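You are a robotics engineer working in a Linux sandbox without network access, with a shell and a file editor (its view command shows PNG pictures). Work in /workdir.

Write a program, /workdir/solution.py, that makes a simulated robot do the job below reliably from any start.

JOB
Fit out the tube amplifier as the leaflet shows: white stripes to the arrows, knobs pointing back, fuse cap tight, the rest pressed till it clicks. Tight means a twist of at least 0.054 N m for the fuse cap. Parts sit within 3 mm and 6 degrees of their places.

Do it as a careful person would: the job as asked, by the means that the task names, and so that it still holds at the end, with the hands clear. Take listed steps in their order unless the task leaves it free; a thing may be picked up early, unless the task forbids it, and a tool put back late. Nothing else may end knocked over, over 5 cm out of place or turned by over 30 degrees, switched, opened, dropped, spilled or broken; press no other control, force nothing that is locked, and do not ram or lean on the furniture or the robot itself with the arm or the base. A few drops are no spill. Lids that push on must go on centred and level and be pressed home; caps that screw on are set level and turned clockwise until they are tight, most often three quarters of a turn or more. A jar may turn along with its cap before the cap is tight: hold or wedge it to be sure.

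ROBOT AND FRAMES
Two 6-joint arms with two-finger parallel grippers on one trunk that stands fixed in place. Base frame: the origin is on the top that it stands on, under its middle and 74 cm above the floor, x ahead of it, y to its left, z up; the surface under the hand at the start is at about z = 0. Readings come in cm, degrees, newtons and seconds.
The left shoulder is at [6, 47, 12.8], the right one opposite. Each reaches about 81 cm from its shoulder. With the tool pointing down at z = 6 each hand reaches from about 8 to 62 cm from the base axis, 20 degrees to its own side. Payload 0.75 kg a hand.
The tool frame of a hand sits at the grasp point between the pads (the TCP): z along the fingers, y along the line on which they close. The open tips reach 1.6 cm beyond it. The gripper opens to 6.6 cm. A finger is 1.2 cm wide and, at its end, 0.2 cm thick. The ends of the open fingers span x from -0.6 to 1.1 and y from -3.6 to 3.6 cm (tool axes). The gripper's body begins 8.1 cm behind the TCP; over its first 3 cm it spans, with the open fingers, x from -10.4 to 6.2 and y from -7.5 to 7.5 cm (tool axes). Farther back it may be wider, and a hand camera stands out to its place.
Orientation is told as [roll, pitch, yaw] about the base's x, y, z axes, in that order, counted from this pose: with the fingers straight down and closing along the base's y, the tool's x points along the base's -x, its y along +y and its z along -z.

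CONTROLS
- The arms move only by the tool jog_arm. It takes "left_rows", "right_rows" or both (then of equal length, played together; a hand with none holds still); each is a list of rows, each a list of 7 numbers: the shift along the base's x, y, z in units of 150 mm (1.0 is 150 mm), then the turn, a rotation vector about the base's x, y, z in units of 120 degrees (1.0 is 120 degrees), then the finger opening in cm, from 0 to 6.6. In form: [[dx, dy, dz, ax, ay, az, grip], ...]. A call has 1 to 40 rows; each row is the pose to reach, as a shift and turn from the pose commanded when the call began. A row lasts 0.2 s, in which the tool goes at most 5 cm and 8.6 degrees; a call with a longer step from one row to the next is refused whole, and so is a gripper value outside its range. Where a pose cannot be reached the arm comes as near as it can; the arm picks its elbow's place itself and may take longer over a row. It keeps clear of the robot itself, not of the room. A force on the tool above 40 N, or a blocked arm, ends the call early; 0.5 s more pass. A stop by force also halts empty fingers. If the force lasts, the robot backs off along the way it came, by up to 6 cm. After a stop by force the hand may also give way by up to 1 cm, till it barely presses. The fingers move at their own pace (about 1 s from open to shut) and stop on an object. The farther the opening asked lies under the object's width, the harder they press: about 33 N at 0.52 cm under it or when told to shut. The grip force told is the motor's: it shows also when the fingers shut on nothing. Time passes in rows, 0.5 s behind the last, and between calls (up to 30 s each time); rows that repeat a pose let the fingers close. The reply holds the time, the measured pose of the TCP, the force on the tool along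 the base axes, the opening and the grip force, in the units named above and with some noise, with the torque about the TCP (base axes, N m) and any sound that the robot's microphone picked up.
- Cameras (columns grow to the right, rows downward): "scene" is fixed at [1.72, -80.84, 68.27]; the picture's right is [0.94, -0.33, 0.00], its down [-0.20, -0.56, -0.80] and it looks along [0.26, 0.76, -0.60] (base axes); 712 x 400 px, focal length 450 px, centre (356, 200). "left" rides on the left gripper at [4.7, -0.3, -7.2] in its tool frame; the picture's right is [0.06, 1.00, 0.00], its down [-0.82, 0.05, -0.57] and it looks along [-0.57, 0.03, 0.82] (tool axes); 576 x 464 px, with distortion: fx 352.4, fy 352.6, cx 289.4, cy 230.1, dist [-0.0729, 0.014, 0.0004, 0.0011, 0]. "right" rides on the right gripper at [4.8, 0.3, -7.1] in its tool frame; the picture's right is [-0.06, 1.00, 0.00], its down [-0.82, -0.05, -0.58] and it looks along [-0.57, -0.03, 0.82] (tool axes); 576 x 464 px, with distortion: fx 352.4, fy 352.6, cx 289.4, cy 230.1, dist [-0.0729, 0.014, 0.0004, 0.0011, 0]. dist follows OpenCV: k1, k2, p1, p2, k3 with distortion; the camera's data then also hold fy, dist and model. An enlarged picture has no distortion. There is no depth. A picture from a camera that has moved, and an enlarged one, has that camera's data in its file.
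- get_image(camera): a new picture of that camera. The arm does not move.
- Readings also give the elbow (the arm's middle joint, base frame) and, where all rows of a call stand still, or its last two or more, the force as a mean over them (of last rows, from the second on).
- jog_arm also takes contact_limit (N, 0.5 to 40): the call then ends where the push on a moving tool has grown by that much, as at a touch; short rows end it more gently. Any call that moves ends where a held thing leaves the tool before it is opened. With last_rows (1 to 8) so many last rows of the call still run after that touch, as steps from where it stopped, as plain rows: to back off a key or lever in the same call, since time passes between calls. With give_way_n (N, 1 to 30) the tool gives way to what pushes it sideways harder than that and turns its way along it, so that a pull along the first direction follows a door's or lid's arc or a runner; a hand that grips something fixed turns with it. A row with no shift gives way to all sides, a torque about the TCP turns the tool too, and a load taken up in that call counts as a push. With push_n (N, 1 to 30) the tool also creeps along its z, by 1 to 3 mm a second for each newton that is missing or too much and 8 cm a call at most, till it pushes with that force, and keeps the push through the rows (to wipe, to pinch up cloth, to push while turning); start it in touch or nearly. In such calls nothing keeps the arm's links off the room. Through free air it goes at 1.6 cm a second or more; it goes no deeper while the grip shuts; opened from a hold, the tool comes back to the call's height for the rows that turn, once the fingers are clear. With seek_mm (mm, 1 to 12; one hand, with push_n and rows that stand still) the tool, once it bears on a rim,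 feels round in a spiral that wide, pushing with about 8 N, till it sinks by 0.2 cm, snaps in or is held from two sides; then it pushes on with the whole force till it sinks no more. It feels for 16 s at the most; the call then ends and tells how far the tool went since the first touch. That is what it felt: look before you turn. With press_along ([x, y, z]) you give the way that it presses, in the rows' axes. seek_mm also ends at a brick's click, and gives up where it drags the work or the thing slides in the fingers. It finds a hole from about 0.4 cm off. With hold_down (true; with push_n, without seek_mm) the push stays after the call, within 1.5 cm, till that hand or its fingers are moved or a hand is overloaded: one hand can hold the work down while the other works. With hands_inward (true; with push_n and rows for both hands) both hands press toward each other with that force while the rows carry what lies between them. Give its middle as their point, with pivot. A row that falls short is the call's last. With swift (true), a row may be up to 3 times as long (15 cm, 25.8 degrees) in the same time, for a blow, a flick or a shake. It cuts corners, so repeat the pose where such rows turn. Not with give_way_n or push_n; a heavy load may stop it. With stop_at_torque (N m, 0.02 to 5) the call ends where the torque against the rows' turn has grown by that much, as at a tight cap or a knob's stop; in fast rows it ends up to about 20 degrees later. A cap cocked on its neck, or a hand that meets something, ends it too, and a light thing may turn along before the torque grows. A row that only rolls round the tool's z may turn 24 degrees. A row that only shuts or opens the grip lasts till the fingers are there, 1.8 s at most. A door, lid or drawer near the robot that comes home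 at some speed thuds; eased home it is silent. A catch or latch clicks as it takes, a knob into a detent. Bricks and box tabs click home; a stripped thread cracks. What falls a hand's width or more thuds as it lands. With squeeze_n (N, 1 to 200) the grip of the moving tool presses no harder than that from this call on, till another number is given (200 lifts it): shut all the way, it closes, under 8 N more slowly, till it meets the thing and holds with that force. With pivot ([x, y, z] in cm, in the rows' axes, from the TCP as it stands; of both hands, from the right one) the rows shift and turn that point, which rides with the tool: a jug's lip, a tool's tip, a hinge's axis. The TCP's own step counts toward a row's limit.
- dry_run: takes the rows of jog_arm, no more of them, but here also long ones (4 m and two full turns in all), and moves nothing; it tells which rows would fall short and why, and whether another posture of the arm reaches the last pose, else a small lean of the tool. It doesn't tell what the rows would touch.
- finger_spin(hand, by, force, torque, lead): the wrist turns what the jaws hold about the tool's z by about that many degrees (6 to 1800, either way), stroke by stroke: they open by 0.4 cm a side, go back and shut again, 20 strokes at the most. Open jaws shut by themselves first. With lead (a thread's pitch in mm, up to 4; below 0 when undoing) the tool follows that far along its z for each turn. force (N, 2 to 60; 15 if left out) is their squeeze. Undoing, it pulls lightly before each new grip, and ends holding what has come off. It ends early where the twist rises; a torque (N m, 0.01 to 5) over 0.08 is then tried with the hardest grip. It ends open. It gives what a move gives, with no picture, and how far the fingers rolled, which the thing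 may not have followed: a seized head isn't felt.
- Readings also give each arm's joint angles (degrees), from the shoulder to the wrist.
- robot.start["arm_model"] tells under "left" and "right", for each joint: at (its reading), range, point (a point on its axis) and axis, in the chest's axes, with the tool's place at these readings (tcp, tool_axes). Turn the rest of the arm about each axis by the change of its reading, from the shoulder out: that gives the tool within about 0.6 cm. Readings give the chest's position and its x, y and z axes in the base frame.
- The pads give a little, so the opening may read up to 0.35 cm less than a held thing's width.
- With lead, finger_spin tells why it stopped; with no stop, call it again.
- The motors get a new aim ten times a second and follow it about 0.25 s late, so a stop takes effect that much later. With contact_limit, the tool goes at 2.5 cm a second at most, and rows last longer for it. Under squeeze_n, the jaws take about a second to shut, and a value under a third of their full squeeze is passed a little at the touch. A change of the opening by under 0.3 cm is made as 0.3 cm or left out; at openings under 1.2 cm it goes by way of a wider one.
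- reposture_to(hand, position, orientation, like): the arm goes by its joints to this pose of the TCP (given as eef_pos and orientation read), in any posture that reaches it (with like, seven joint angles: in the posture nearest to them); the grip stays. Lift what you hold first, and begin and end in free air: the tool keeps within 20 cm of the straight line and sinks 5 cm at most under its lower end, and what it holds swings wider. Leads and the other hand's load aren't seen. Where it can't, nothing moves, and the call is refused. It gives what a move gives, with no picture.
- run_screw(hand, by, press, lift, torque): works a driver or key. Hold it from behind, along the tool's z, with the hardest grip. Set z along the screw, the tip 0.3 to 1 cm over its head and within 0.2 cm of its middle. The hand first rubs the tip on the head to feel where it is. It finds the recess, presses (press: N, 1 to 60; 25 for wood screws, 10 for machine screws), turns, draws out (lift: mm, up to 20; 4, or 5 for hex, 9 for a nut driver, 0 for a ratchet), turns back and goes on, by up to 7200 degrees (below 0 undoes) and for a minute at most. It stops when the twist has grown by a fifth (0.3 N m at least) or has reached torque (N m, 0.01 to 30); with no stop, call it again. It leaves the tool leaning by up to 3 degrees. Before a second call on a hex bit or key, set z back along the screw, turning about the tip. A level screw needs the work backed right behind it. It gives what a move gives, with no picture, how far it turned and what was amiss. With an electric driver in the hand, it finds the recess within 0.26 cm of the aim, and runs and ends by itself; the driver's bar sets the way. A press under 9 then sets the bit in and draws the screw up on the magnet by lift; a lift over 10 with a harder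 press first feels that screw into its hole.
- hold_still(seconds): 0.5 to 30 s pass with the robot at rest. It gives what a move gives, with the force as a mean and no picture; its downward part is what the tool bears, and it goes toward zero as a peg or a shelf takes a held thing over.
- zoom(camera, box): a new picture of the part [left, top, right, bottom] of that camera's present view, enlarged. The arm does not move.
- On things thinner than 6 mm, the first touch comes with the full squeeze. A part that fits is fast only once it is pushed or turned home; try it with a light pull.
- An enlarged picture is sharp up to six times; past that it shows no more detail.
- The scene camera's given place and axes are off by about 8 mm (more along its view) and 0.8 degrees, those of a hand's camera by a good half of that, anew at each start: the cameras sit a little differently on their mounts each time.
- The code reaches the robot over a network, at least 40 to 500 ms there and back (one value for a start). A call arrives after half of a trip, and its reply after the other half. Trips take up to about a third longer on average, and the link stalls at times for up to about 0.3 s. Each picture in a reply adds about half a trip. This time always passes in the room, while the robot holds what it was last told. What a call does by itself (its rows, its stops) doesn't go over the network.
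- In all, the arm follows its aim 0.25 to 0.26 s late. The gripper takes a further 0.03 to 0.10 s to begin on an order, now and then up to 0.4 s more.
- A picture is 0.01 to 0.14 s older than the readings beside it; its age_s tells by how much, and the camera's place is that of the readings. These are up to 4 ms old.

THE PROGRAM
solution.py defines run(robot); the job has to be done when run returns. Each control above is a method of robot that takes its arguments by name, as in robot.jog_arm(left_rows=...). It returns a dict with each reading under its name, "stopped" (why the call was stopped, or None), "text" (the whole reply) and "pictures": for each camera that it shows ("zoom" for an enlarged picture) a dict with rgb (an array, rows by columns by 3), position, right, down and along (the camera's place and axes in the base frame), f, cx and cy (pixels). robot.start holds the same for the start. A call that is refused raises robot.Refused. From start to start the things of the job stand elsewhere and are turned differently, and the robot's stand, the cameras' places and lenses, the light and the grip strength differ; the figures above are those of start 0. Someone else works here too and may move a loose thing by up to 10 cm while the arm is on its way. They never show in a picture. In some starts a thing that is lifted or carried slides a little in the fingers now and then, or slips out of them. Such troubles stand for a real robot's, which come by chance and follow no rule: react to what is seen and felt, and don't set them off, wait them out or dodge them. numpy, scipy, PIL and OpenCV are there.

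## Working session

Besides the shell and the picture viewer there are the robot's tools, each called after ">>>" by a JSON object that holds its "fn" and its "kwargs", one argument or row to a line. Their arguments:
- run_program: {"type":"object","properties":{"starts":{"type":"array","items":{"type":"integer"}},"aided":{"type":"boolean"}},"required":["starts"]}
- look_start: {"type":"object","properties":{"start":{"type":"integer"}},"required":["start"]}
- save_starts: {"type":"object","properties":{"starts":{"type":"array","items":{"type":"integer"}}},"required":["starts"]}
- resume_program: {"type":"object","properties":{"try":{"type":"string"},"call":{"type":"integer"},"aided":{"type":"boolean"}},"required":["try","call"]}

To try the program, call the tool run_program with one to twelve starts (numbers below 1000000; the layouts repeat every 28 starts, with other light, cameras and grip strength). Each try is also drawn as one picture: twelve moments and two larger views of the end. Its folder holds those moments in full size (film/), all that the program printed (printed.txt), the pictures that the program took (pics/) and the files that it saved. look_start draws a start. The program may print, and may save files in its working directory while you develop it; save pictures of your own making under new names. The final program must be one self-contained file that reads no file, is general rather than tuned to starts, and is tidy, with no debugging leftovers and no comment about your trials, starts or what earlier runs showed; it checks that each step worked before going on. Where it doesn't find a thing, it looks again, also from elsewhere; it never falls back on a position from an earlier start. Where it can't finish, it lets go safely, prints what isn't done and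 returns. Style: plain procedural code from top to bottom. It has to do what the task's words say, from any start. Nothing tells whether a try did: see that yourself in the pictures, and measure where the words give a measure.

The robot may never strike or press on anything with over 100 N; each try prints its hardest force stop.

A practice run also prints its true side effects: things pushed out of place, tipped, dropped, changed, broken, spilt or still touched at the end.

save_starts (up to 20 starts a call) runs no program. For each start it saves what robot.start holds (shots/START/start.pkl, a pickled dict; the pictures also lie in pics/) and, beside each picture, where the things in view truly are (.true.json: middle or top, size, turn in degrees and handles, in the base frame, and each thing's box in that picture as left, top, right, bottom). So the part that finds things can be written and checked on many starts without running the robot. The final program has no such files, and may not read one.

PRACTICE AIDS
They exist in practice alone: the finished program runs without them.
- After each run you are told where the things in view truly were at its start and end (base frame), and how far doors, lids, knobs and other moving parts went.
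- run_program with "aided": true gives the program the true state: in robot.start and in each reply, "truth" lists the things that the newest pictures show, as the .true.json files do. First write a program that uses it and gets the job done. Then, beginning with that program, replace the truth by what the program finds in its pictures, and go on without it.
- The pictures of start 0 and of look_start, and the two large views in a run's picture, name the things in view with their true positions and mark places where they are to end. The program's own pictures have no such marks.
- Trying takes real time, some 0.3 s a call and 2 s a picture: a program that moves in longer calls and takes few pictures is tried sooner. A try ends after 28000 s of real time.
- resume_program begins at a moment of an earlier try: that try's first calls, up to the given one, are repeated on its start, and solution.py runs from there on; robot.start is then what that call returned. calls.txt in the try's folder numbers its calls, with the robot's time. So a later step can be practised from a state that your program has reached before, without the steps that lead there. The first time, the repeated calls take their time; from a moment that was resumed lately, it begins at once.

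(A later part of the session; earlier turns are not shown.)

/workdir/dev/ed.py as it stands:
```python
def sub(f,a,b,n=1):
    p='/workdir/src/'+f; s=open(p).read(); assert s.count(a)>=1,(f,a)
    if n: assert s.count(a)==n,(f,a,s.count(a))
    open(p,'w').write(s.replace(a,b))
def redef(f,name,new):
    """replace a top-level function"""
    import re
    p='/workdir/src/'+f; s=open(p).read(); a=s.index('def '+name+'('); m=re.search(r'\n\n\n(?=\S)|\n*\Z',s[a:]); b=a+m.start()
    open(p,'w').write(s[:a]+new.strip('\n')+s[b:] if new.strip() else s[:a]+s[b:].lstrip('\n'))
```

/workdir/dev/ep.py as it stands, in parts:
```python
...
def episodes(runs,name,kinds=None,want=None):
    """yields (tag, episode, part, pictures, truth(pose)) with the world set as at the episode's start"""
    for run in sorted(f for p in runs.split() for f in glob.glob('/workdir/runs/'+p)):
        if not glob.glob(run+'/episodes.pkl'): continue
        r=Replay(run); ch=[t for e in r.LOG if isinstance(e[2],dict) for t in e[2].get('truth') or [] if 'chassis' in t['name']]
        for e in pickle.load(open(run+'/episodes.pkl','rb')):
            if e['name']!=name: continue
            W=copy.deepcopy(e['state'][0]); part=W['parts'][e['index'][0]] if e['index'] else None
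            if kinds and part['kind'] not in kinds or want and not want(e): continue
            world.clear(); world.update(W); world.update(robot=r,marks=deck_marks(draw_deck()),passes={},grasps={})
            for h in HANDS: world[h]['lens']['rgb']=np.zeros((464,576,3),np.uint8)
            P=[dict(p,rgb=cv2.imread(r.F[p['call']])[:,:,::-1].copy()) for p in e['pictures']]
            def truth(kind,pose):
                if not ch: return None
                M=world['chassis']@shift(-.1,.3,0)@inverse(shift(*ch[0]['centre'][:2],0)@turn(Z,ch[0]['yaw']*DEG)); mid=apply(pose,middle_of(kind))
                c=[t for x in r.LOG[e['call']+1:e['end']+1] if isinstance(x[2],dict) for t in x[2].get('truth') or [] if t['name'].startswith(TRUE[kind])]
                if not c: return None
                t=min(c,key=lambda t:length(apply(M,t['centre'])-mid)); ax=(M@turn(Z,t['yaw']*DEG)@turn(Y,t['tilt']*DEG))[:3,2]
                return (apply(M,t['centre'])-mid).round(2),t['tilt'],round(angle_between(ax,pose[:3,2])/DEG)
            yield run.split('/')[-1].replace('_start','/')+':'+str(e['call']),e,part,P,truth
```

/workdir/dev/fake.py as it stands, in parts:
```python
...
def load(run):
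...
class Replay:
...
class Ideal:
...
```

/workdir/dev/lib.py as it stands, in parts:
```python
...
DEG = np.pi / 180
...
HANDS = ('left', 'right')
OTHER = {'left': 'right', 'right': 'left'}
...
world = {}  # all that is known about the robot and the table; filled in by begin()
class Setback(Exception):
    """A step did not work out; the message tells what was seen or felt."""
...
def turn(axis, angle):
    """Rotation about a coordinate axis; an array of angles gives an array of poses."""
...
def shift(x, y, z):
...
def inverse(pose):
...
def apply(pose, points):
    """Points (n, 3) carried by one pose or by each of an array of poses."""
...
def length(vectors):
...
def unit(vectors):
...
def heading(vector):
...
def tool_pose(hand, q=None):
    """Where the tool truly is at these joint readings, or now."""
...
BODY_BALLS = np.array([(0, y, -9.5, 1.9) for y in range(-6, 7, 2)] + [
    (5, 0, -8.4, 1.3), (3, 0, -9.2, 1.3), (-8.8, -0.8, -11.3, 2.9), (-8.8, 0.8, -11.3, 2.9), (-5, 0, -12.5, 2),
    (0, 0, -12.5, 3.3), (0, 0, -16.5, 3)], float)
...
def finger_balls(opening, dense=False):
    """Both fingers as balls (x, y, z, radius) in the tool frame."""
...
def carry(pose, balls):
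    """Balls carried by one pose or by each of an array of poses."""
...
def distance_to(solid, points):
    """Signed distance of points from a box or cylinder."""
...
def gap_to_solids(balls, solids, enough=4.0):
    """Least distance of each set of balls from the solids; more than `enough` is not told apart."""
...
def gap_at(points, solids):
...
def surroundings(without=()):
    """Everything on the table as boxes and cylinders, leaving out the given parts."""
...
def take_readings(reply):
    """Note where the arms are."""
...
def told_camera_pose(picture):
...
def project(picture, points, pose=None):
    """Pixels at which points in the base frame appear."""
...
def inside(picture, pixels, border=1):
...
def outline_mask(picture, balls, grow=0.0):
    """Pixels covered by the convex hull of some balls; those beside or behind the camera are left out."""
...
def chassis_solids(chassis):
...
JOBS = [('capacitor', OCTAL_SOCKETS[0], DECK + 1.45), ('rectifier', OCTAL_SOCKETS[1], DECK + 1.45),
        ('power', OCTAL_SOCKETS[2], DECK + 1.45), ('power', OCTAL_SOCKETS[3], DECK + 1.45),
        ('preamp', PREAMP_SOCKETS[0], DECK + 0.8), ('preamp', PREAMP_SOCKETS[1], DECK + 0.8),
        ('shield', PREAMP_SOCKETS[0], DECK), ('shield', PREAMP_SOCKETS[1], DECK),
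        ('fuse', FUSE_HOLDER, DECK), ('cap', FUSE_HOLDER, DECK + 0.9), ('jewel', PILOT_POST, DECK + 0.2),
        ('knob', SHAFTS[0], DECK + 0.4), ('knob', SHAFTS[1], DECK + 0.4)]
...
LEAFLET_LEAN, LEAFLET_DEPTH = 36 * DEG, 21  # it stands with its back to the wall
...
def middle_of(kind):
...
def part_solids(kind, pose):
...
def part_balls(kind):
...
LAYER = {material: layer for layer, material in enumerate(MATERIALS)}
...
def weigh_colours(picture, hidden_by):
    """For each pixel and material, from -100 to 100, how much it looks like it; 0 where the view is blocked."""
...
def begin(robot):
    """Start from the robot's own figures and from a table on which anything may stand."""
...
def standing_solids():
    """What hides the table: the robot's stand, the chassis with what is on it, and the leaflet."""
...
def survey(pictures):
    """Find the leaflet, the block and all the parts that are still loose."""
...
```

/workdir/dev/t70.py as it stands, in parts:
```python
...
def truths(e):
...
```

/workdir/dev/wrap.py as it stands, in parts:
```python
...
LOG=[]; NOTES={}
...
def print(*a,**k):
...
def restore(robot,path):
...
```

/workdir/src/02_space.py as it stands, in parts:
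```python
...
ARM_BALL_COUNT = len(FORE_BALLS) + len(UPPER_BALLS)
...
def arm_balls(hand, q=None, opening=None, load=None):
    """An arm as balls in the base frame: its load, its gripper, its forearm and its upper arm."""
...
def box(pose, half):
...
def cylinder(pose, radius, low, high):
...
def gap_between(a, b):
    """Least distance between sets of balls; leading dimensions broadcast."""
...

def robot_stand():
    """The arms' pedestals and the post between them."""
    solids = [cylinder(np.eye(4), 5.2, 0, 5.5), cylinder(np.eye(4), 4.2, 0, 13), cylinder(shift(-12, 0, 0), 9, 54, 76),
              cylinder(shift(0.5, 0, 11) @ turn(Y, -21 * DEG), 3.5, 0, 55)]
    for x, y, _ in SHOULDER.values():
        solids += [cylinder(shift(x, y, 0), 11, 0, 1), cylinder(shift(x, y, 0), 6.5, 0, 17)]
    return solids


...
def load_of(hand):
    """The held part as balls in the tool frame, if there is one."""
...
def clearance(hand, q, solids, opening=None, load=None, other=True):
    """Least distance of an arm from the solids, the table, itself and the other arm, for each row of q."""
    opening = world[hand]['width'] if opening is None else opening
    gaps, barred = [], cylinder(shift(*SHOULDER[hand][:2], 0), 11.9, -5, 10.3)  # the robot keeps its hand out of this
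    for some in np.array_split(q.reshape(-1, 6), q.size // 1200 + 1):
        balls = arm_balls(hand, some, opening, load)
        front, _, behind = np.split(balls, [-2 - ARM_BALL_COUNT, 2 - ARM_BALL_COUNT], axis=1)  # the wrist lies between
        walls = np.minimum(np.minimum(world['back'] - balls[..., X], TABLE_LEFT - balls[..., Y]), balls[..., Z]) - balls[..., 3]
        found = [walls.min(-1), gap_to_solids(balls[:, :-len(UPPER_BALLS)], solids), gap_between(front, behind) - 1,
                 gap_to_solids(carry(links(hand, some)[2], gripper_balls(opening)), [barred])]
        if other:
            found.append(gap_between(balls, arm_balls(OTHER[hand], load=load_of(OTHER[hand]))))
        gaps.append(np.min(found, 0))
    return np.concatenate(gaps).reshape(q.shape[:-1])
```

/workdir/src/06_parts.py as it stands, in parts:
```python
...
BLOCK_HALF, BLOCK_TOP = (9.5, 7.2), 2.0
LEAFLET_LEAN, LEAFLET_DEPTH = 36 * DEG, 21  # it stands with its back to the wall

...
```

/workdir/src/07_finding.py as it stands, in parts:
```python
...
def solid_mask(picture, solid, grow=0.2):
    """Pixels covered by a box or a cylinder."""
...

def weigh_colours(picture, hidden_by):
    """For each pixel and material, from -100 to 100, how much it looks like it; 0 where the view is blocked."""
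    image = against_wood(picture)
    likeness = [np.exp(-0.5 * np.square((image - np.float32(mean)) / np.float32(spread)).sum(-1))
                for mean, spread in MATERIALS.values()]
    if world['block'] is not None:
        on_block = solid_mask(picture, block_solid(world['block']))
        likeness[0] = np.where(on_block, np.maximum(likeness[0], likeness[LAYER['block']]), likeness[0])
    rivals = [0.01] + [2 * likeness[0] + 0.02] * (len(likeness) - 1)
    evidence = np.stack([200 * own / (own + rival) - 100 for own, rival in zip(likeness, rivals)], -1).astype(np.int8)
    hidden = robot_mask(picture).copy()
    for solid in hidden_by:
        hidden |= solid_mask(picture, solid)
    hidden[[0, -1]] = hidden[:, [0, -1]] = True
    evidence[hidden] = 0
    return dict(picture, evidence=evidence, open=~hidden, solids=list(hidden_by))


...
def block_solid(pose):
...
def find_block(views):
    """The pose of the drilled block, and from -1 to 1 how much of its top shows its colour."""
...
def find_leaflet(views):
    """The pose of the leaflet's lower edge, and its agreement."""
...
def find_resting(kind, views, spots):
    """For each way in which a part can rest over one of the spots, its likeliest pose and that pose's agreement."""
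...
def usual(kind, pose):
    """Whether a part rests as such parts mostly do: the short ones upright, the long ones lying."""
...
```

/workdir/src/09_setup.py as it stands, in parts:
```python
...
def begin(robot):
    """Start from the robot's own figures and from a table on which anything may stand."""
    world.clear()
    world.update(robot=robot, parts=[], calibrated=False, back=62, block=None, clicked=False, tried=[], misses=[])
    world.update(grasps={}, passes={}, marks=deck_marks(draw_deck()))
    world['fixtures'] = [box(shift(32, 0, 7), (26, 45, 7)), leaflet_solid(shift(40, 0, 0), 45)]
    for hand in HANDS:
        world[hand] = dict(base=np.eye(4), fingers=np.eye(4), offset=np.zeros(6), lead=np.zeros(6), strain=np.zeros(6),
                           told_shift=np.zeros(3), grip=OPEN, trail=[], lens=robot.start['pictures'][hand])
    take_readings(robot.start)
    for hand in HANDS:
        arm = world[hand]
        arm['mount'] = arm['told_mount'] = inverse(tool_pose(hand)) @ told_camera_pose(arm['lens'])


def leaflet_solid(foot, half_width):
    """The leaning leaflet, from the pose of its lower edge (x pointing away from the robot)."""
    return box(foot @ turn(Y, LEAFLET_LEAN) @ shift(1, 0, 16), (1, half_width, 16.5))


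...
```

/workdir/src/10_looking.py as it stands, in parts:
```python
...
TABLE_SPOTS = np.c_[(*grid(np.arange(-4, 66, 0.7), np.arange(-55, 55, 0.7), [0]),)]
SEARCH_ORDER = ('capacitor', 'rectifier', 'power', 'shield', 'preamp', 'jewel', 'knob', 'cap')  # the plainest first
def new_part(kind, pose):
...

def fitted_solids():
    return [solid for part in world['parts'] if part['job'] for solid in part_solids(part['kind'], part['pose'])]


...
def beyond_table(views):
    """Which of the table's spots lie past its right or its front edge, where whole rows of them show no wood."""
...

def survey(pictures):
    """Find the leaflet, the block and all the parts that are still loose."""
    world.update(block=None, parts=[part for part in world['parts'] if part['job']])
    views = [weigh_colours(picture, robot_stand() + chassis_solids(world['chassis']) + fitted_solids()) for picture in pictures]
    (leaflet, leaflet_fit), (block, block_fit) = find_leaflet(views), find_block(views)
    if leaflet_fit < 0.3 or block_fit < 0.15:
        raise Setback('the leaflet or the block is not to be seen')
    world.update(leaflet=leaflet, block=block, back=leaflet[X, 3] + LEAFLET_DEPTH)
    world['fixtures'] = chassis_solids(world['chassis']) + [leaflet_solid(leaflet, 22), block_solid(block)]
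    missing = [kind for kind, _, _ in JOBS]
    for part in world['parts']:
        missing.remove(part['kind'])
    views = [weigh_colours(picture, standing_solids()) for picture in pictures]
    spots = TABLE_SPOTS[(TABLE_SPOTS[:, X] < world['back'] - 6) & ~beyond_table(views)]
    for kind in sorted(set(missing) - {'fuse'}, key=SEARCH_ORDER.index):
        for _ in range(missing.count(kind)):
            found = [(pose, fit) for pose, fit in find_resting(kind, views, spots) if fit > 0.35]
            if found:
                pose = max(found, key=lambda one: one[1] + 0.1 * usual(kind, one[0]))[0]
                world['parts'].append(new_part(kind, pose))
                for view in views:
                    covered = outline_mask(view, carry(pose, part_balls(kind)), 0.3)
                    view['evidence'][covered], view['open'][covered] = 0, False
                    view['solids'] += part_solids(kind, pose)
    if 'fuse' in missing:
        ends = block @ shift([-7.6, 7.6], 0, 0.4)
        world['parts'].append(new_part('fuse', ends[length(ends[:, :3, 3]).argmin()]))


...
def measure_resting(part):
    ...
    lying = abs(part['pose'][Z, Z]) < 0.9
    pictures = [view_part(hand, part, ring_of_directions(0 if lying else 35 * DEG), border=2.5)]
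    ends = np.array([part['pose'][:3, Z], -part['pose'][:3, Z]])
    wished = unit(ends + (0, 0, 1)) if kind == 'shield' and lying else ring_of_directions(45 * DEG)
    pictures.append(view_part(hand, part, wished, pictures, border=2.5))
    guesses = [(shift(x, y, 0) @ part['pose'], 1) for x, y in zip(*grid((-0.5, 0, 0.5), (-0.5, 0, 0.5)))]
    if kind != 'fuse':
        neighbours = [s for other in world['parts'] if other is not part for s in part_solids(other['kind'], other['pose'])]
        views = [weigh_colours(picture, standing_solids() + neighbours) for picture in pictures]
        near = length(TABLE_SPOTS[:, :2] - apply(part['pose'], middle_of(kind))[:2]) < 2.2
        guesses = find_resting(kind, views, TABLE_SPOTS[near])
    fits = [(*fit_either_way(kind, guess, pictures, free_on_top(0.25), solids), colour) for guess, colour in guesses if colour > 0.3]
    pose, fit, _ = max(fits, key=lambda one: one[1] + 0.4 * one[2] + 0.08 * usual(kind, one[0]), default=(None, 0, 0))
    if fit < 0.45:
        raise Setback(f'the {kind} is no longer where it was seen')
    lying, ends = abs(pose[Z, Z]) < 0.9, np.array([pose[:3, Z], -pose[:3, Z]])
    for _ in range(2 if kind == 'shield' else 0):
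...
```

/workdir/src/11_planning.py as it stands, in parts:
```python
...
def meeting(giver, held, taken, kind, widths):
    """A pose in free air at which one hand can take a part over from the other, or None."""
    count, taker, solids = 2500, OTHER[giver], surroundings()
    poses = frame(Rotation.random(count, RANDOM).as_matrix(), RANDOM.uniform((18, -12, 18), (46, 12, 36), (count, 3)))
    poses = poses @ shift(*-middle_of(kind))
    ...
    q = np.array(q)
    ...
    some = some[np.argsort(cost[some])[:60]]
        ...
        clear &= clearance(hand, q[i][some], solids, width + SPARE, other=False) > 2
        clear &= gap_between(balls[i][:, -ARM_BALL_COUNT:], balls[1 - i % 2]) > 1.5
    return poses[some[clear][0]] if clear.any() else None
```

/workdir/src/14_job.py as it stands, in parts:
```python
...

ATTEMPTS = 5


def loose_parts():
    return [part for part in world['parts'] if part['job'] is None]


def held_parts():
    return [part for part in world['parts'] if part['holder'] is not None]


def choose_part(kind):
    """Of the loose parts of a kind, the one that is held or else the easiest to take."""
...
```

View /workdir/view/a.png

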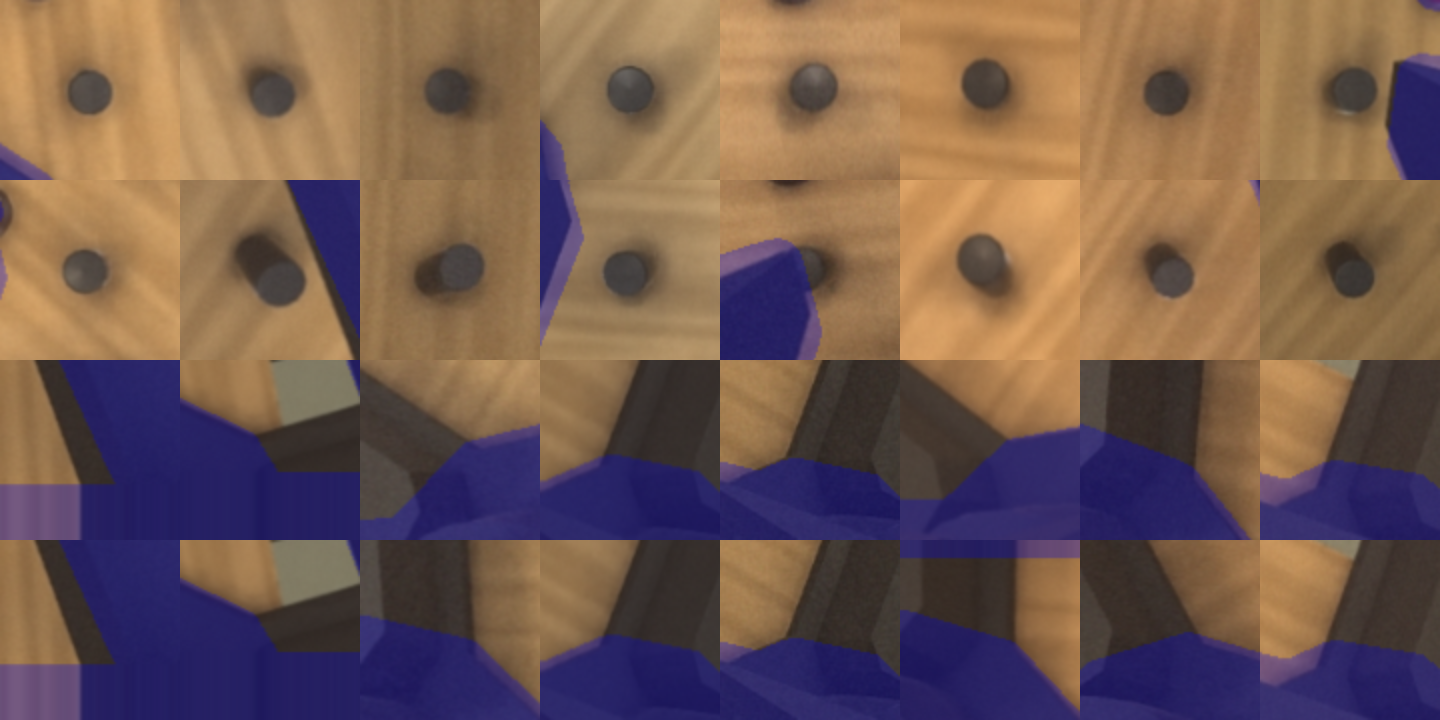

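```bash
cd /workdir/dev; python3 - <<'E'
from ed import *
sub('02_space.py',"        solids += [cylinder(shift(x, y, 0), 11, 0, 1), cylinder(shift(x, y, 0), 6.5, 0, 17)]\n","        solids += [cylinder(shift(x, y, 0), 11, 0, 1), cylinder(shift(x, y, 0), 6.5, 0, 17), box(shift(x - 12, y, 2.5), (9, 6, 2.5))]\n")
sub('02_space.py',"""        if other:
            found.append(gap_between(balls, arm_balls(OTHER[hand], load=load_of(OTHER[hand]))))
""","""        if other:
            found.append(gap_between_arms(balls, arm_balls(OTHER[hand], load=load_of(OTHER[hand]))))
""")
sub('02_space.py',"def robot_stand():",'''def gap_between_arms(a, b):
    """Least distance between two arms, less the extra berth that the robot gives its forearms."""
    a, b = a.copy(), b.copy()
    a[..., -ARM_BALL_COUNT:, 3] += 0.8
    b[..., -ARM_BALL_COUNT:, 3] += 0.8
    return gap_between(a, b)


def robot_stand():''')
sub('11_planning.py',"gap_between(balls[i][:, -ARM_BALL_COUNT:], balls[1 - i % 2]) > 1.5","gap_between(balls[i][:, -ARM_BALL_COUNT:], balls[1 - i % 2]) > 2.5")
E
./build.sh -; cat > t74.py <<'E'
from t70 import *
ims=[]
for tag,e,part,P,truth in episodes("041_start93",'survey',want=lambda e:e['call']>120):
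    world.setdefault('back',62); M,T=truths(e); survey(P); m=[apply(M,t['centre']) for t in T if t['name'][:3]=='pil'][0]
    for p in P:
        v=weigh_colours(p,standing_solids()); c=project(v,m)
        if inside(v,c):
            im=v['rgb'][:,:,::-1].copy(); im[~v['open']]=im[~v['open']]*.7+(70,0,0); print(v['pose'][:3,3].round(),v['evidence'][int(c[1]),int(c[0]),LAYER['red']])
            ims.append(cv2.resize(cv2.getRectSubPix(im,(90,90),tuple(c.tolist())),(180,180)))
cv2.imwrite('/workdir/view/a.png',np.hstack(ims))
E
rm -f ../view/a.png; OMP_NUM_THREADS=1 python3 t74.py
```

```text
2427 solution.py
[ 5.  3. 36.] 0
[27.  1. 37.] 0
[ 8. -2. 37.] 0
[  3. -27.  37.] 0
```

View /workdir/view/a.png

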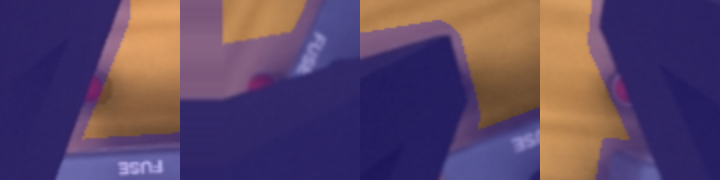

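```bash
cd /workdir/dev; python3 - <<'E'
from ed import *
redef('10_looking.py','survey','''
def survey(pictures):
    """Find the leaflet, the block and all the parts that are still loose; one that is hidden keeps its last place."""
    views = [weigh_colours(picture, robot_stand() + chassis_solids(world['chassis']) + fitted_solids()) for picture in pictures]
    (leaflet, leaflet_fit), (block, block_fit) = find_leaflet(views), find_block(views)
    if leaflet_fit < 0.3 or block_fit < 0.15:
        raise Setback('the leaflet or the block is not to be seen')
    earlier = loose_parts()
    world.update(leaflet=leaflet, block=block, back=leaflet[X, 3] + LEAFLET_DEPTH, parts=[p for p in world['parts'] if p['job']])
    world['fixtures'] = chassis_solids(world['chassis']) + [leaflet_solid(leaflet, 22), block_solid(block)]
    missing = [job[0] for job in JOBS if all(part['job'] != job for part in world['parts'])]
    views = [weigh_colours(picture, standing_solids(), block) for picture in pictures]
    spots = TABLE_SPOTS[(TABLE_SPOTS[:, X] < world['back'] - 6) & ~beyond_table(views)]
    for kind in sorted((kind for kind in missing if kind != 'fuse'), key=SEARCH_ORDER.index):
        found = [(pose, fit) for pose, fit in find_resting(kind, views, spots) if fit > 0.35]
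        found += [(part['pose'], 0) for part in earlier if part['kind'] == kind
                  and gap_at(apply(part['pose'], middle_of(kind)), surroundings()) > 0.5]
        if found:
            pose = max(found, key=lambda one: one[1] + 0.1 * usual(kind, one[0]))[0]
            world['parts'].append(new_part(kind, pose))
            for view in views:
                covered = outline_mask(view, carry(pose, part_balls(kind)), 0.3)
                view['evidence'][covered], view['open'][covered] = 0, False
                view['solids'] += part_solids(kind, pose)
    if 'fuse' in missing:
        ends = block @ shift([-7.6, 7.6], 0, 0.4)
        world['parts'].append(new_part('fuse', ends[length(ends[:, :3, 3]).argmin()]))
''')
sub('07_finding.py',"def weigh_colours(picture, hidden_by):","def weigh_colours(picture, hidden_by, block=None):")
sub('07_finding.py',"""    if world['block'] is not None:
        on_block = solid_mask(picture, block_solid(world['block']))
""","""    if block is not None:
        on_block = solid_mask(picture, block_solid(block))
""")
sub('10_looking.py',"weigh_colours(picture, standing_solids() + neighbours)","weigh_colours(picture, standing_solids() + neighbours, world['block'])")
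sub('09_setup.py',"back=62, block=None,","back=62,")
sub('14_job.py','''def loose_parts():
    return [part for part in world['parts'] if part['job'] is None]


def held_parts():
    return [part for part in world['parts'] if part['holder'] is not None]


''','')
sub('10_looking.py',"def fitted_solids():",'''def loose_parts():
    return [part for part in world['parts'] if part['job'] is None]


def held_parts():
    return [part for part in world['parts'] if part['holder'] is not None]


def fitted_solids():''')
sub('14_job.py',"ATTEMPTS = 5","ATTEMPTS = 6")
E
./build.sh -; grep -n "world\['block'\]\|weigh_colours" ../src/*; python3 tl.py 041_start93 585 593 | cut -c1-170; cat > t75.py <<'E'
from data import *
r=Replay('/workdir/runs/041_start93'); r.restore(); print(world['leaflet'][:3,3],heading(world['leaflet'][:3,0])/DEG)
for i in range(585,594):
    if r.LOG[i][0]!='jog_arm': continue
    world['parts']=[]; take_readings(r.LOG[i][2]); L=[t for t in r.LOG[i][2].get('truth') or [] if 'leaf' in t['name']]
    print(i,[gap_to_solids(arm_balls(h),[leaflet_solid(world['leaflet'],22)]).round(1) for h in HANDS],L and (L[0]['centre'],L[0]['yaw'],L[0]['size']))
E
python3 t75.py
```

```text
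2426 solution.py
../src/07_finding.py:57:def weigh_colours(picture, hidden_by, block=None):
../src/07_finding.py:171:    on_block = distance_to(block_solid(world['block']), spots + (0, 0, 1)) < 0
../src/10_looking.py:41:    views = [weigh_colours(picture, robot_stand() + chassis_solids(world['chassis']) + fitted_solids()) for picture in pictures]
../src/10_looking.py:49:    views = [weigh_colours(picture, standing_solids(), block) for picture in pictures]
../src/10_looking.py:132:        views = [weigh_colours(picture, standing_solids() + neighbours, world['block']) for picture in pictures]
585 jog r 5 cmd [-0.16  0.27 -0.  ] [ 0.2 -0.   0.2] q [ 47.5  27.2 100.3 -29.   83.5 -34.5] tcp [ 36.1  -29.24   3.89] F [ 1.9  1.  -1.2] w 4.0  
586 jog r 5 cmd [ 0.03  0.17 -0.49] [-0.6  0.8  0.3] q [ 47.7  27.5 100.3 -29.1  83.7 -34.5] tcp [ 36.01 -29.21   3.77] F [-2.1 -1.   0.4] w 4.0  
587 jog r 5 cmd [0.3  0.03 0.64] [ 0.9 -0.6 -0.3] q [ 47.7  27.5  99.7 -29.1  83.9 -34.7] tcp [ 36.21 -29.     3.98] F [-0.9 -1.  -1. ] w 4.0  
588 jog r 5 cmd [-0.23 -0.24 -0.1 ] [-0.1  0.1 -0.3] q [ 47.6  27.5  99.9 -29.   83.6 -34.8] tcp [ 36.18 -29.06   3.89] F [ 2.2  2.5 -0.7] w 4.0  
589 jog r 8 cmd [ 0.1  -1.92 -2.53] [-1.1  0.5 -0.1] q [ 46.2  27.9 103.3 -30.3  79.6 -33.4] tcp [ 36.31 -30.6    2.22] F [-2.1  0.6  4.3] w 4.0  
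590 jog r 5 cmd [-0.07 -0.21 -0.14] [-0.1  0.7 -0.1] q [ 46.   28.3 103.3 -30.4  79.7 -33.4] tcp [ 36.32 -30.76   2.  ] F [-1.6  0.7  3.4] w 4.0  
591 jog r 5 cmd [0.1  0.05 0.61] [ 0.9 -0.5  0. ] q [ 45.6  28.2 103.4 -30.   79.7 -34.1] tcp [ 36.29 -30.98   1.97] F [ 0.9  2.7 -1.5] w 4.0  
592 jog r 5 cmd [-0.01  0.21  0.14] [ 0.1 -0.6  0.2] q [ 45.6  28.  103.6 -30.1  79.4 -34. ] tcp [ 36.3  -30.98   2.01] F [ 2.   2.2 -1.3] w 4.0  
[40.83 -3.5   0.  ] -3.50288175155649
585 [np.float64(4.0), np.float64(2.7)] ([50.8, -3.1, 13.3], -94.0, [42.0, 19.3, 26.5])
586 [np.float64(4.0), np.float64(2.7)] ([50.8, -3.1, 13.3], -94.0, [42.0, 19.3, 26.5])
587 [np.float64(4.0), np.float64(2.6)] ([50.8, -3.1, 13.3], -94.0, [42.0, 19.3, 26.5])
588 [np.float64(4.0), np.float64(2.6)] ([50.8, -3.1, 13.3], -94.0, [42.0, 19.3, 26.5])
589 [np.float64(4.0), np.float64(1.9)] ([51.0, -3.1, 13.3], -93.0, [42.0, 19.3, 26.5])
590 [np.float64(4.0), np.float64(1.7)] ([51.1, -3.1, 13.3], -93.0, [42.0, 19.3, 26.5])
591 [np.float64(4.0), np.float64(1.6)] ([51.2, -3.1, 13.3], -93.0, [42.0, 19.3, 26.5])
592 [np.float64(4.0), np.float64(1.7)] ([51.2, -3.1, 13.3], -93.0, [42.0, 19.3, 26.5])
593 [np.float64(4.0), np.float64(1.7)] ([51.2, -3.1, 13.3], -93.0, [42.0, 19.3, 26.5])
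```

```bash
cd /workdir/dev; cat > t75.py <<'E'
from data import *
r=Replay('/workdir/runs/041_start93'); r.restore(); world['parts']=[]; take_readings(r.LOG[589][2])
b=arm_balls('right'); d=distance_to(leaflet_solid(world['leaflet'],22),b[:,:3])-b[:,3]; nf=len(finger_balls(1))
for i in np.argsort(d)[:3]: print(i-nf,b[i].round(1),d[i].round(2))
T=tool_pose('right'); print(T[:3,:3]); print('sheet normal in tool',(inverse(T)@leaflet_solid(world['leaflet'],22)['pose'])[:3,0])
# start pictures that show the other gripper
ims=[]
for s in range(40):
    st=pickle.load(open(f'/workdir/shots/{s}/start.pkl','rb')); begin(Ideal(s))
    for cam in ('scene',):
        p=dict(st['pictures'][cam]); p['pose']=told_camera_pose(p)
        for h in HANDS:
            T=tool_pose(h); c=apply(T,(-2,0,-10)); v=unit(c-p['pose'][:3,3])
            if inside(p,project(p,c),60) and h=='right': ims.append((abs(v@T[:3,1]),s,p,T,world[h]['q']))
ims.sort(key=lambda x:-x[0]); out=[]
for _,s,p,T,q in ims[:4]:
    c=project(p,apply(T,(-2,0,-10))); k=3; im=cv2.resize(cv2.getRectSubPix(p['rgb'][:,:,::-1].copy(),(150,170),tuple(c.tolist())),None,fx=k,fy=k,interpolation=cv2.INTER_CUBIC)
    im=(255*(im/255)**.6).astype(np.uint8)
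    for b in carry(T,BODY_BALLS):
        u=(project(p,b[:3])-c+(75,85))*k; cv2.circle(im,tuple(u.astype(int).tolist()),int(k*p['f']*b[3]/length(b[:3]-p['pose'][:3,3])),(0,255,0),1)
    u=(project(p,T[:3,3])-c+(75,85))*k; cv2.circle(im,tuple(u.astype(int).tolist()),3,(0,0,255),-1)
    out.append(im); print(s,round(_,2))
cv2.imwrite('/workdir/view/a.png',np.hstack(out))
E
rm -f ../view/a.png; python3 t75.py
```

```text
-38 [ 39.2 -26.8   4.1   1. ] 1.91
0 [ 41.5 -23.4   9.1   1.9] 1.96
-37 [ 39.2 -25.4   4.9   1. ] 2.13
[[ 0.08 -0.99  0.09]
 [-0.72 -0.12 -0.69]
 [ 0.69 -0.01 -0.72]]
sheet normal in tool [-0.31 -0.79  0.53]
3 0.86
0 0.82
31 0.78
24 0.77
```

View /workdir/view/a.png

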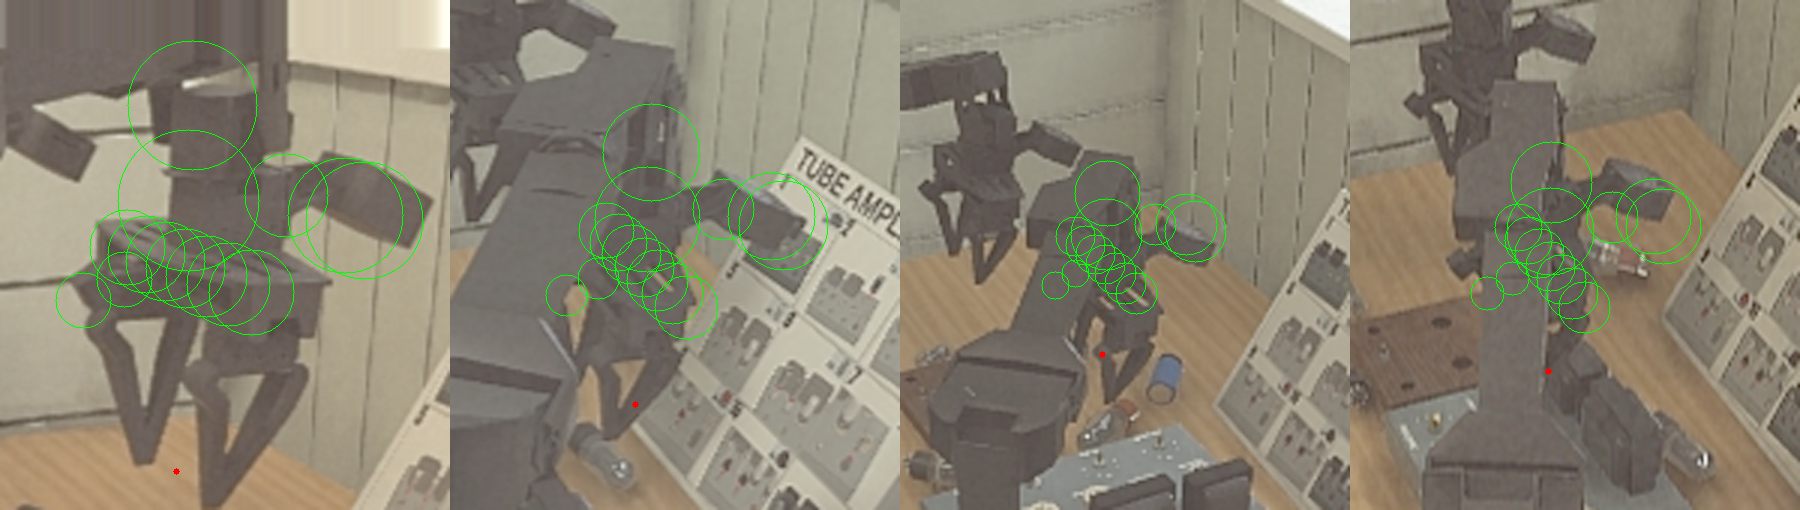

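```bash
cd /workdir/dev; rm -f ../view/a.png; python3 - <<'E'
from fake import *
import json
ims=[]
for s in (0,22,9,25):
    d=json.load(open(f'/workdir/shots/{s}/pics/000_scene.true.json')); d=d if isinstance(d,list) else d.get('things',d)
    L=[t for t in d if 'leaflet' in t['name']][0]; p=dict(pickle.load(open(f'/workdir/shots/{s}/start.pkl','rb'))['pictures']['scene']); p['pose']=told_camera_pose(p)
    F=shift(*L['centre'][:2],0)@turn(Z,(L['yaw']+90)*DEG); k=3; c=project(p,np.array(L['centre']))
    im=cv2.resize(cv2.getRectSubPix(p['rgb'][:,:,::-1].copy(),(280,200),tuple(c.tolist())),None,fx=k,fy=k,interpolation=cv2.INTER_CUBIC)
    for top,col in ((9.65,(0,0,255)),(0,(0,255,0))):
        P=(project(p,apply(F,[(-9.65,-21,0),(-9.65,21,0),(top,21,26.5),(top,-21,26.5),(-9.65,-21,0),(9.65,-21,0),(top,-21,26.5)]))-c+(140,100))*k
        cv2.polylines(im,[P.astype(np.int32)],False,col,1)
    ims.append(im)
cv2.imwrite('/workdir/view/a.png',np.vstack([np.hstack(ims[:2]),np.hstack(ims[2:])]))
E
```

```text
(no output)
```

View /workdir/view/a.png

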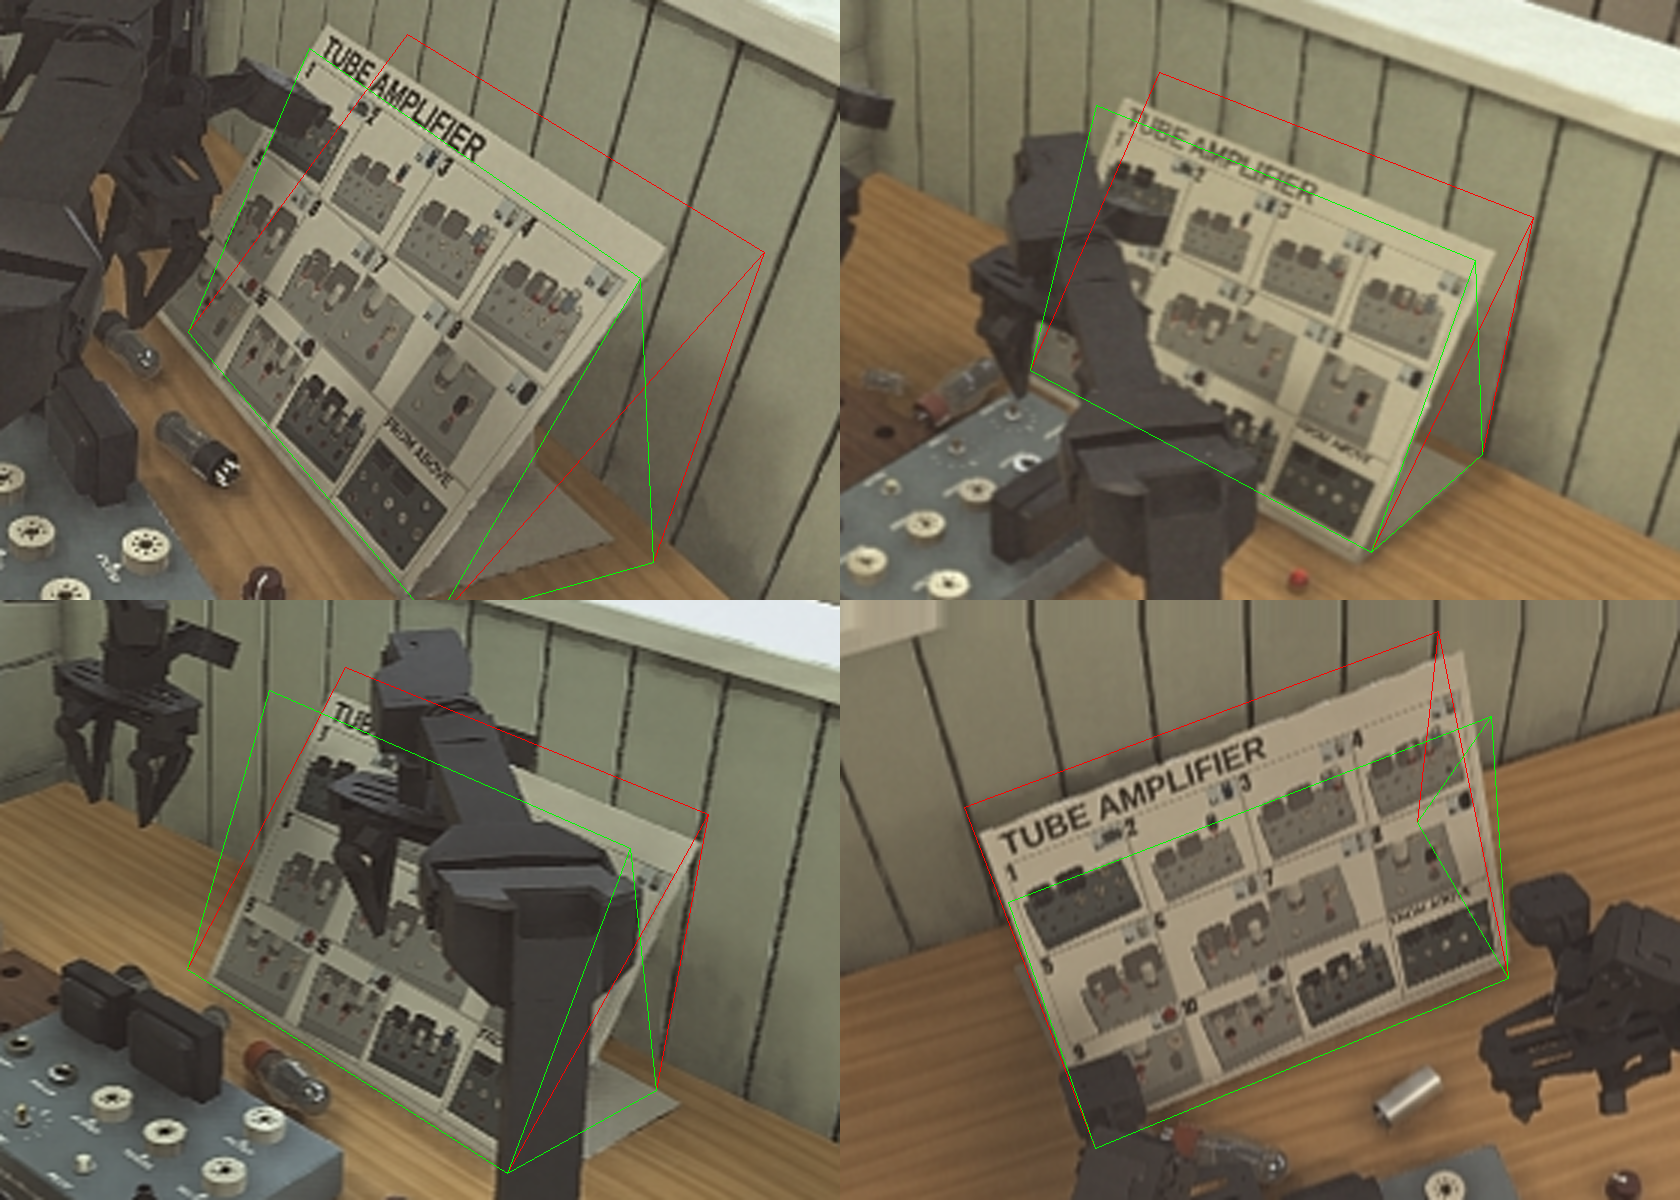

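```bash
cd /workdir/dev; python3 - <<'E'
from ed import *
sub('06_parts.py',"LEAFLET_LEAN, LEAFLET_DEPTH = 36 * DEG, 21","LEAFLET_LEAN, LEAFLET_DEPTH = 28 * DEG, 21")
sub('09_setup.py',"shift(1, 0, 16), (1, half_width, 16.5))","shift(1, 0, 15), (1, half_width, 15.5))")
E
./build.sh -; cat t41.py
```

```text
2426 solution.py
from truthworld import *
for n in range(28):
    setup(n); out=[]; any_={h:0 for h in HANDS}
    for job in JOBS:
        k=job[0]; L=[p for p in world['parts'] if p['kind']==k and not p['job']]
        if not L: continue
        c=[best_pick(k,p['pose'],surroundings([p]),any_) for p in L]; i=int(np.argmin([x[0] for x in c])); p=L[i]; c=c[i]
        if c[0]>2.5: out.append(f"{k}:{c[0]:.1f}@{apply(p['pose'],middle_of(k)).round()} w{c[3]:.1f} gap{clearance(c[1],joints_for(c[1],p['pose']@c[2])[0],surroundings([p]),c[3]+c[4],other=False):.2f}")
        p.update(job=job,pose=seat_of(job))
    if out: print(n,' '.join(out),flush=True)
```

```bash
cd /workdir/dev; cat truthworld.py | head -30; sed -i "s/^    world\['fixtures'\]/    world['back']=world['leaflet'][0,3]+21 if 'leaflet' in world else 70; world['fixtures']/" truthworld.py; (OMP_NUM_THREADS=1 timeout 560 python3 t72.py "041*" > /tmp/b.txt &  OMP_NUM_THREADS=1 timeout 560 python3 t41.py > /tmp/a.txt; wait); cat /tmp/a.txt; cut -c1-24,70- /tmp/b.txt
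```

```text
from data import *
import json,glob
def things(n):
    T=[]
    for m in (n,n+28):
        for f in glob.glob(f'/workdir/shots/{m}/pics/*.true.json'):
            for t in json.load(open(f))['things']:
                if not any(t['name']==u['name'] and length(np.subtract(t['centre'],u['centre']))<1 for u in T): T.append(t)
    return T
def setup(n):
    begin(Ideal(n)); T=things(n)
    for h in HANDS: world[h]['q']=REST.copy()
    for t in T:
        x,y,z=t['centre']; P=shift(x,y,0)@turn(Z,t['yaw']*DEG)
        if 'chassis' in t['name']: world['chassis']=P@shift(.1,-.3,0)
        elif 'leaf' in t['name']: world['leaflet']=P@turn(Z,np.pi/2)@shift(-9.9,0,0)
        elif 'block' in t['name']: world['block']=P@turn(Z,np.pi/2)
        else:
            k=KIND[t['name'][:3]]
            if k=='fuse': continue
            if t['tilt']<20: pose=shift(x,y,z)@shift(*-middle_of(k))
            else: pose=shift(x,y,z)@turn(Z,t['yaw']*DEG)@turn(Y,t['tilt']*DEG)@shift(*-middle_of(k))@turn(Z,RANDOM.uniform(0,6.3)*(k in MARKS))
            world['parts'].append(new_part(k,pose))
    if 'block' not in world: world['block']=shift(100,100,0)
    ends=world['block']@shift([-7.6,7.6],0,.4); world['parts'].append(new_part('fuse',ends[length(ends[:,:3,3]).argmin()]))
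    world['fixtures']=chassis_solids(world['chassis'])+[leaflet_solid(world['leaflet'],22),block_solid(world['block'])]
1 rectifier:16.8@[37. -6.  2.] w4.3 gap0.67
2 preamp:16.6@[22. 18.  1.] w5.6 gap0.46
4 shield:16.4@[  9. -33.   1.] w6.0 gap0.89
10 preamp:5.2@[50.  6.  1.] w2.1 gap0.14
14 preamp:17.3@[22. 11.  1.] w5.6 gap0.05
15 preamp:16.5@[41.  8.  1.] w5.6 gap0.51
16 preamp:16.5@[14.  5.  1.] w5.6 gap0.61
18 preamp:16.6@[39. 16.  1.] w5.6 gap0.42
24 preamp:16.6@[26. 21.  1.] w5.6 gap0.38
25 capacitor:3.4@[22. 55.  2.] w3.5 gap0.15 preamp:17.4@[19. 39.  1.] w5.6 gap0.03
27 shield:2.6@[ 11. -34.   1.] w2.8 gap0.19
041/109:80 leaf 0.85 [ -pr0.7 pr0.7 je0.9 kn0.6 kn0.6 cap 0.61/0.41 13 
041/109:927 leaf 0.89 [  pr0.2 pr0.2 je0.9 kn0.6 kn0.6 cap 0.60/0.43 13 
041/109:971 leaf 0.90 [  pr0.3 pr0.3 je0.9 kn0.7 kn0.6 cap 0.60/0.41 13 
041/109:1067 leaf 0.85 [2 pr0.3 pr0.3 je0.9 kn0.6 kn0.6 cap 0.53/0.44 13 FALSE fuse[23. 38.  0.]
041/109:1109 leaf 0.90 [2 pr0.2 pr0.2 je0.9 kn0.7 kn0.6 cap 0.60/0.45 13 FALSE fuse[22. 38.  0.]
041/85:79 leaf 0.83 [ -4r0.8 pr0.7 je0.9 kn0.7 kn0.7 cap 0.57/0.32 13 
041/89:79 leaf 0.87 [ -4r0.8 pr0.7 je0.9 kn0.7 kn0.5 cap 0.62/0.28 13 
041/91:76 leaf 0.90 [ -4r0.8 pr0.8 je0.9 kn0.8 kn0.7 cap 0.66/0.28 13 
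041/91:649 leaf 0.87 [ -pr0.4 pr0.3 je0.9 kn0.7 kn0.7 cap 0.64/0.28 13 FALSE rectifier[ -5. -41.   2.]; FALSE shield[50.  2.  1.]; FALSE preamp[42. 13.  2.]
041/92:79 leaf 0.91 [ -4r0.8 pr0.8 je0.9 kn0.6 kn0.6 cap 0.55/0.25 13 jewel off 0.3/139
041/93:83 leaf 0.92 [ -4r0.7 pr0.7 je0.9 kn0.6 kn0.6 cap 0.54/0.34 13 
041/93:856 leaf 0.92 [ -pr0.3 pr0.3 je-1.0 kn0.7 kn0.6 cap 0.59/0.30 13 FALSE rectifier[ 49. -24.   2.]; FALSE power[60. 16.  2.]; FALSE fuse[14. 27.  0.]
041/94:77 leaf 0.89 [ -4r0.7 pr0.6 je0.9 kn0.7 kn0.6 cap 0.62/0.27 13 
041/97:116 leaf 0.92 [ -pr0.8 pr0.8 je0.9 kn0.7 kn0.7 cap 0.59/0.21 13 
041/99:80 leaf 0.90 [ -4r0.8 pr0.8 je0.9 kn0.7 kn0.7 cap 0.61/0.31 13 
041/99:229 leaf 0.81 [ -pr0.8 pr0.7 je0.9 kn0.7 kn0.7 cap 0.58/0.34 13 
```

```bash
cd /workdir/dev; python3 - <<'E'
s=open('ep.py').read()
s=s.replace("            if kinds and part","            for p in W['parts']: p['job']=p['job'] and (p['job'][0],tuple(p['job'][1]),p['job'][2])\n            if kinds and part")
s=s.replace("world.clear(); world.update(W);","world.clear(); world['back']=62; world.update(W);")
open('ep.py','w').write(s)
E
OMP_NUM_THREADS=1 python3 t61.py "041_start9[13]"; ./build.sh -; free -m
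```

```text
041/91:76 13 
041/91:649 13 
041/93:83 13 
041/93:856 13 
2426 solution.py
               total        used        free      shared  buff/cache   available
Mem:            3984         378        3305          13         545        3606
Swap:              0           0           0
```

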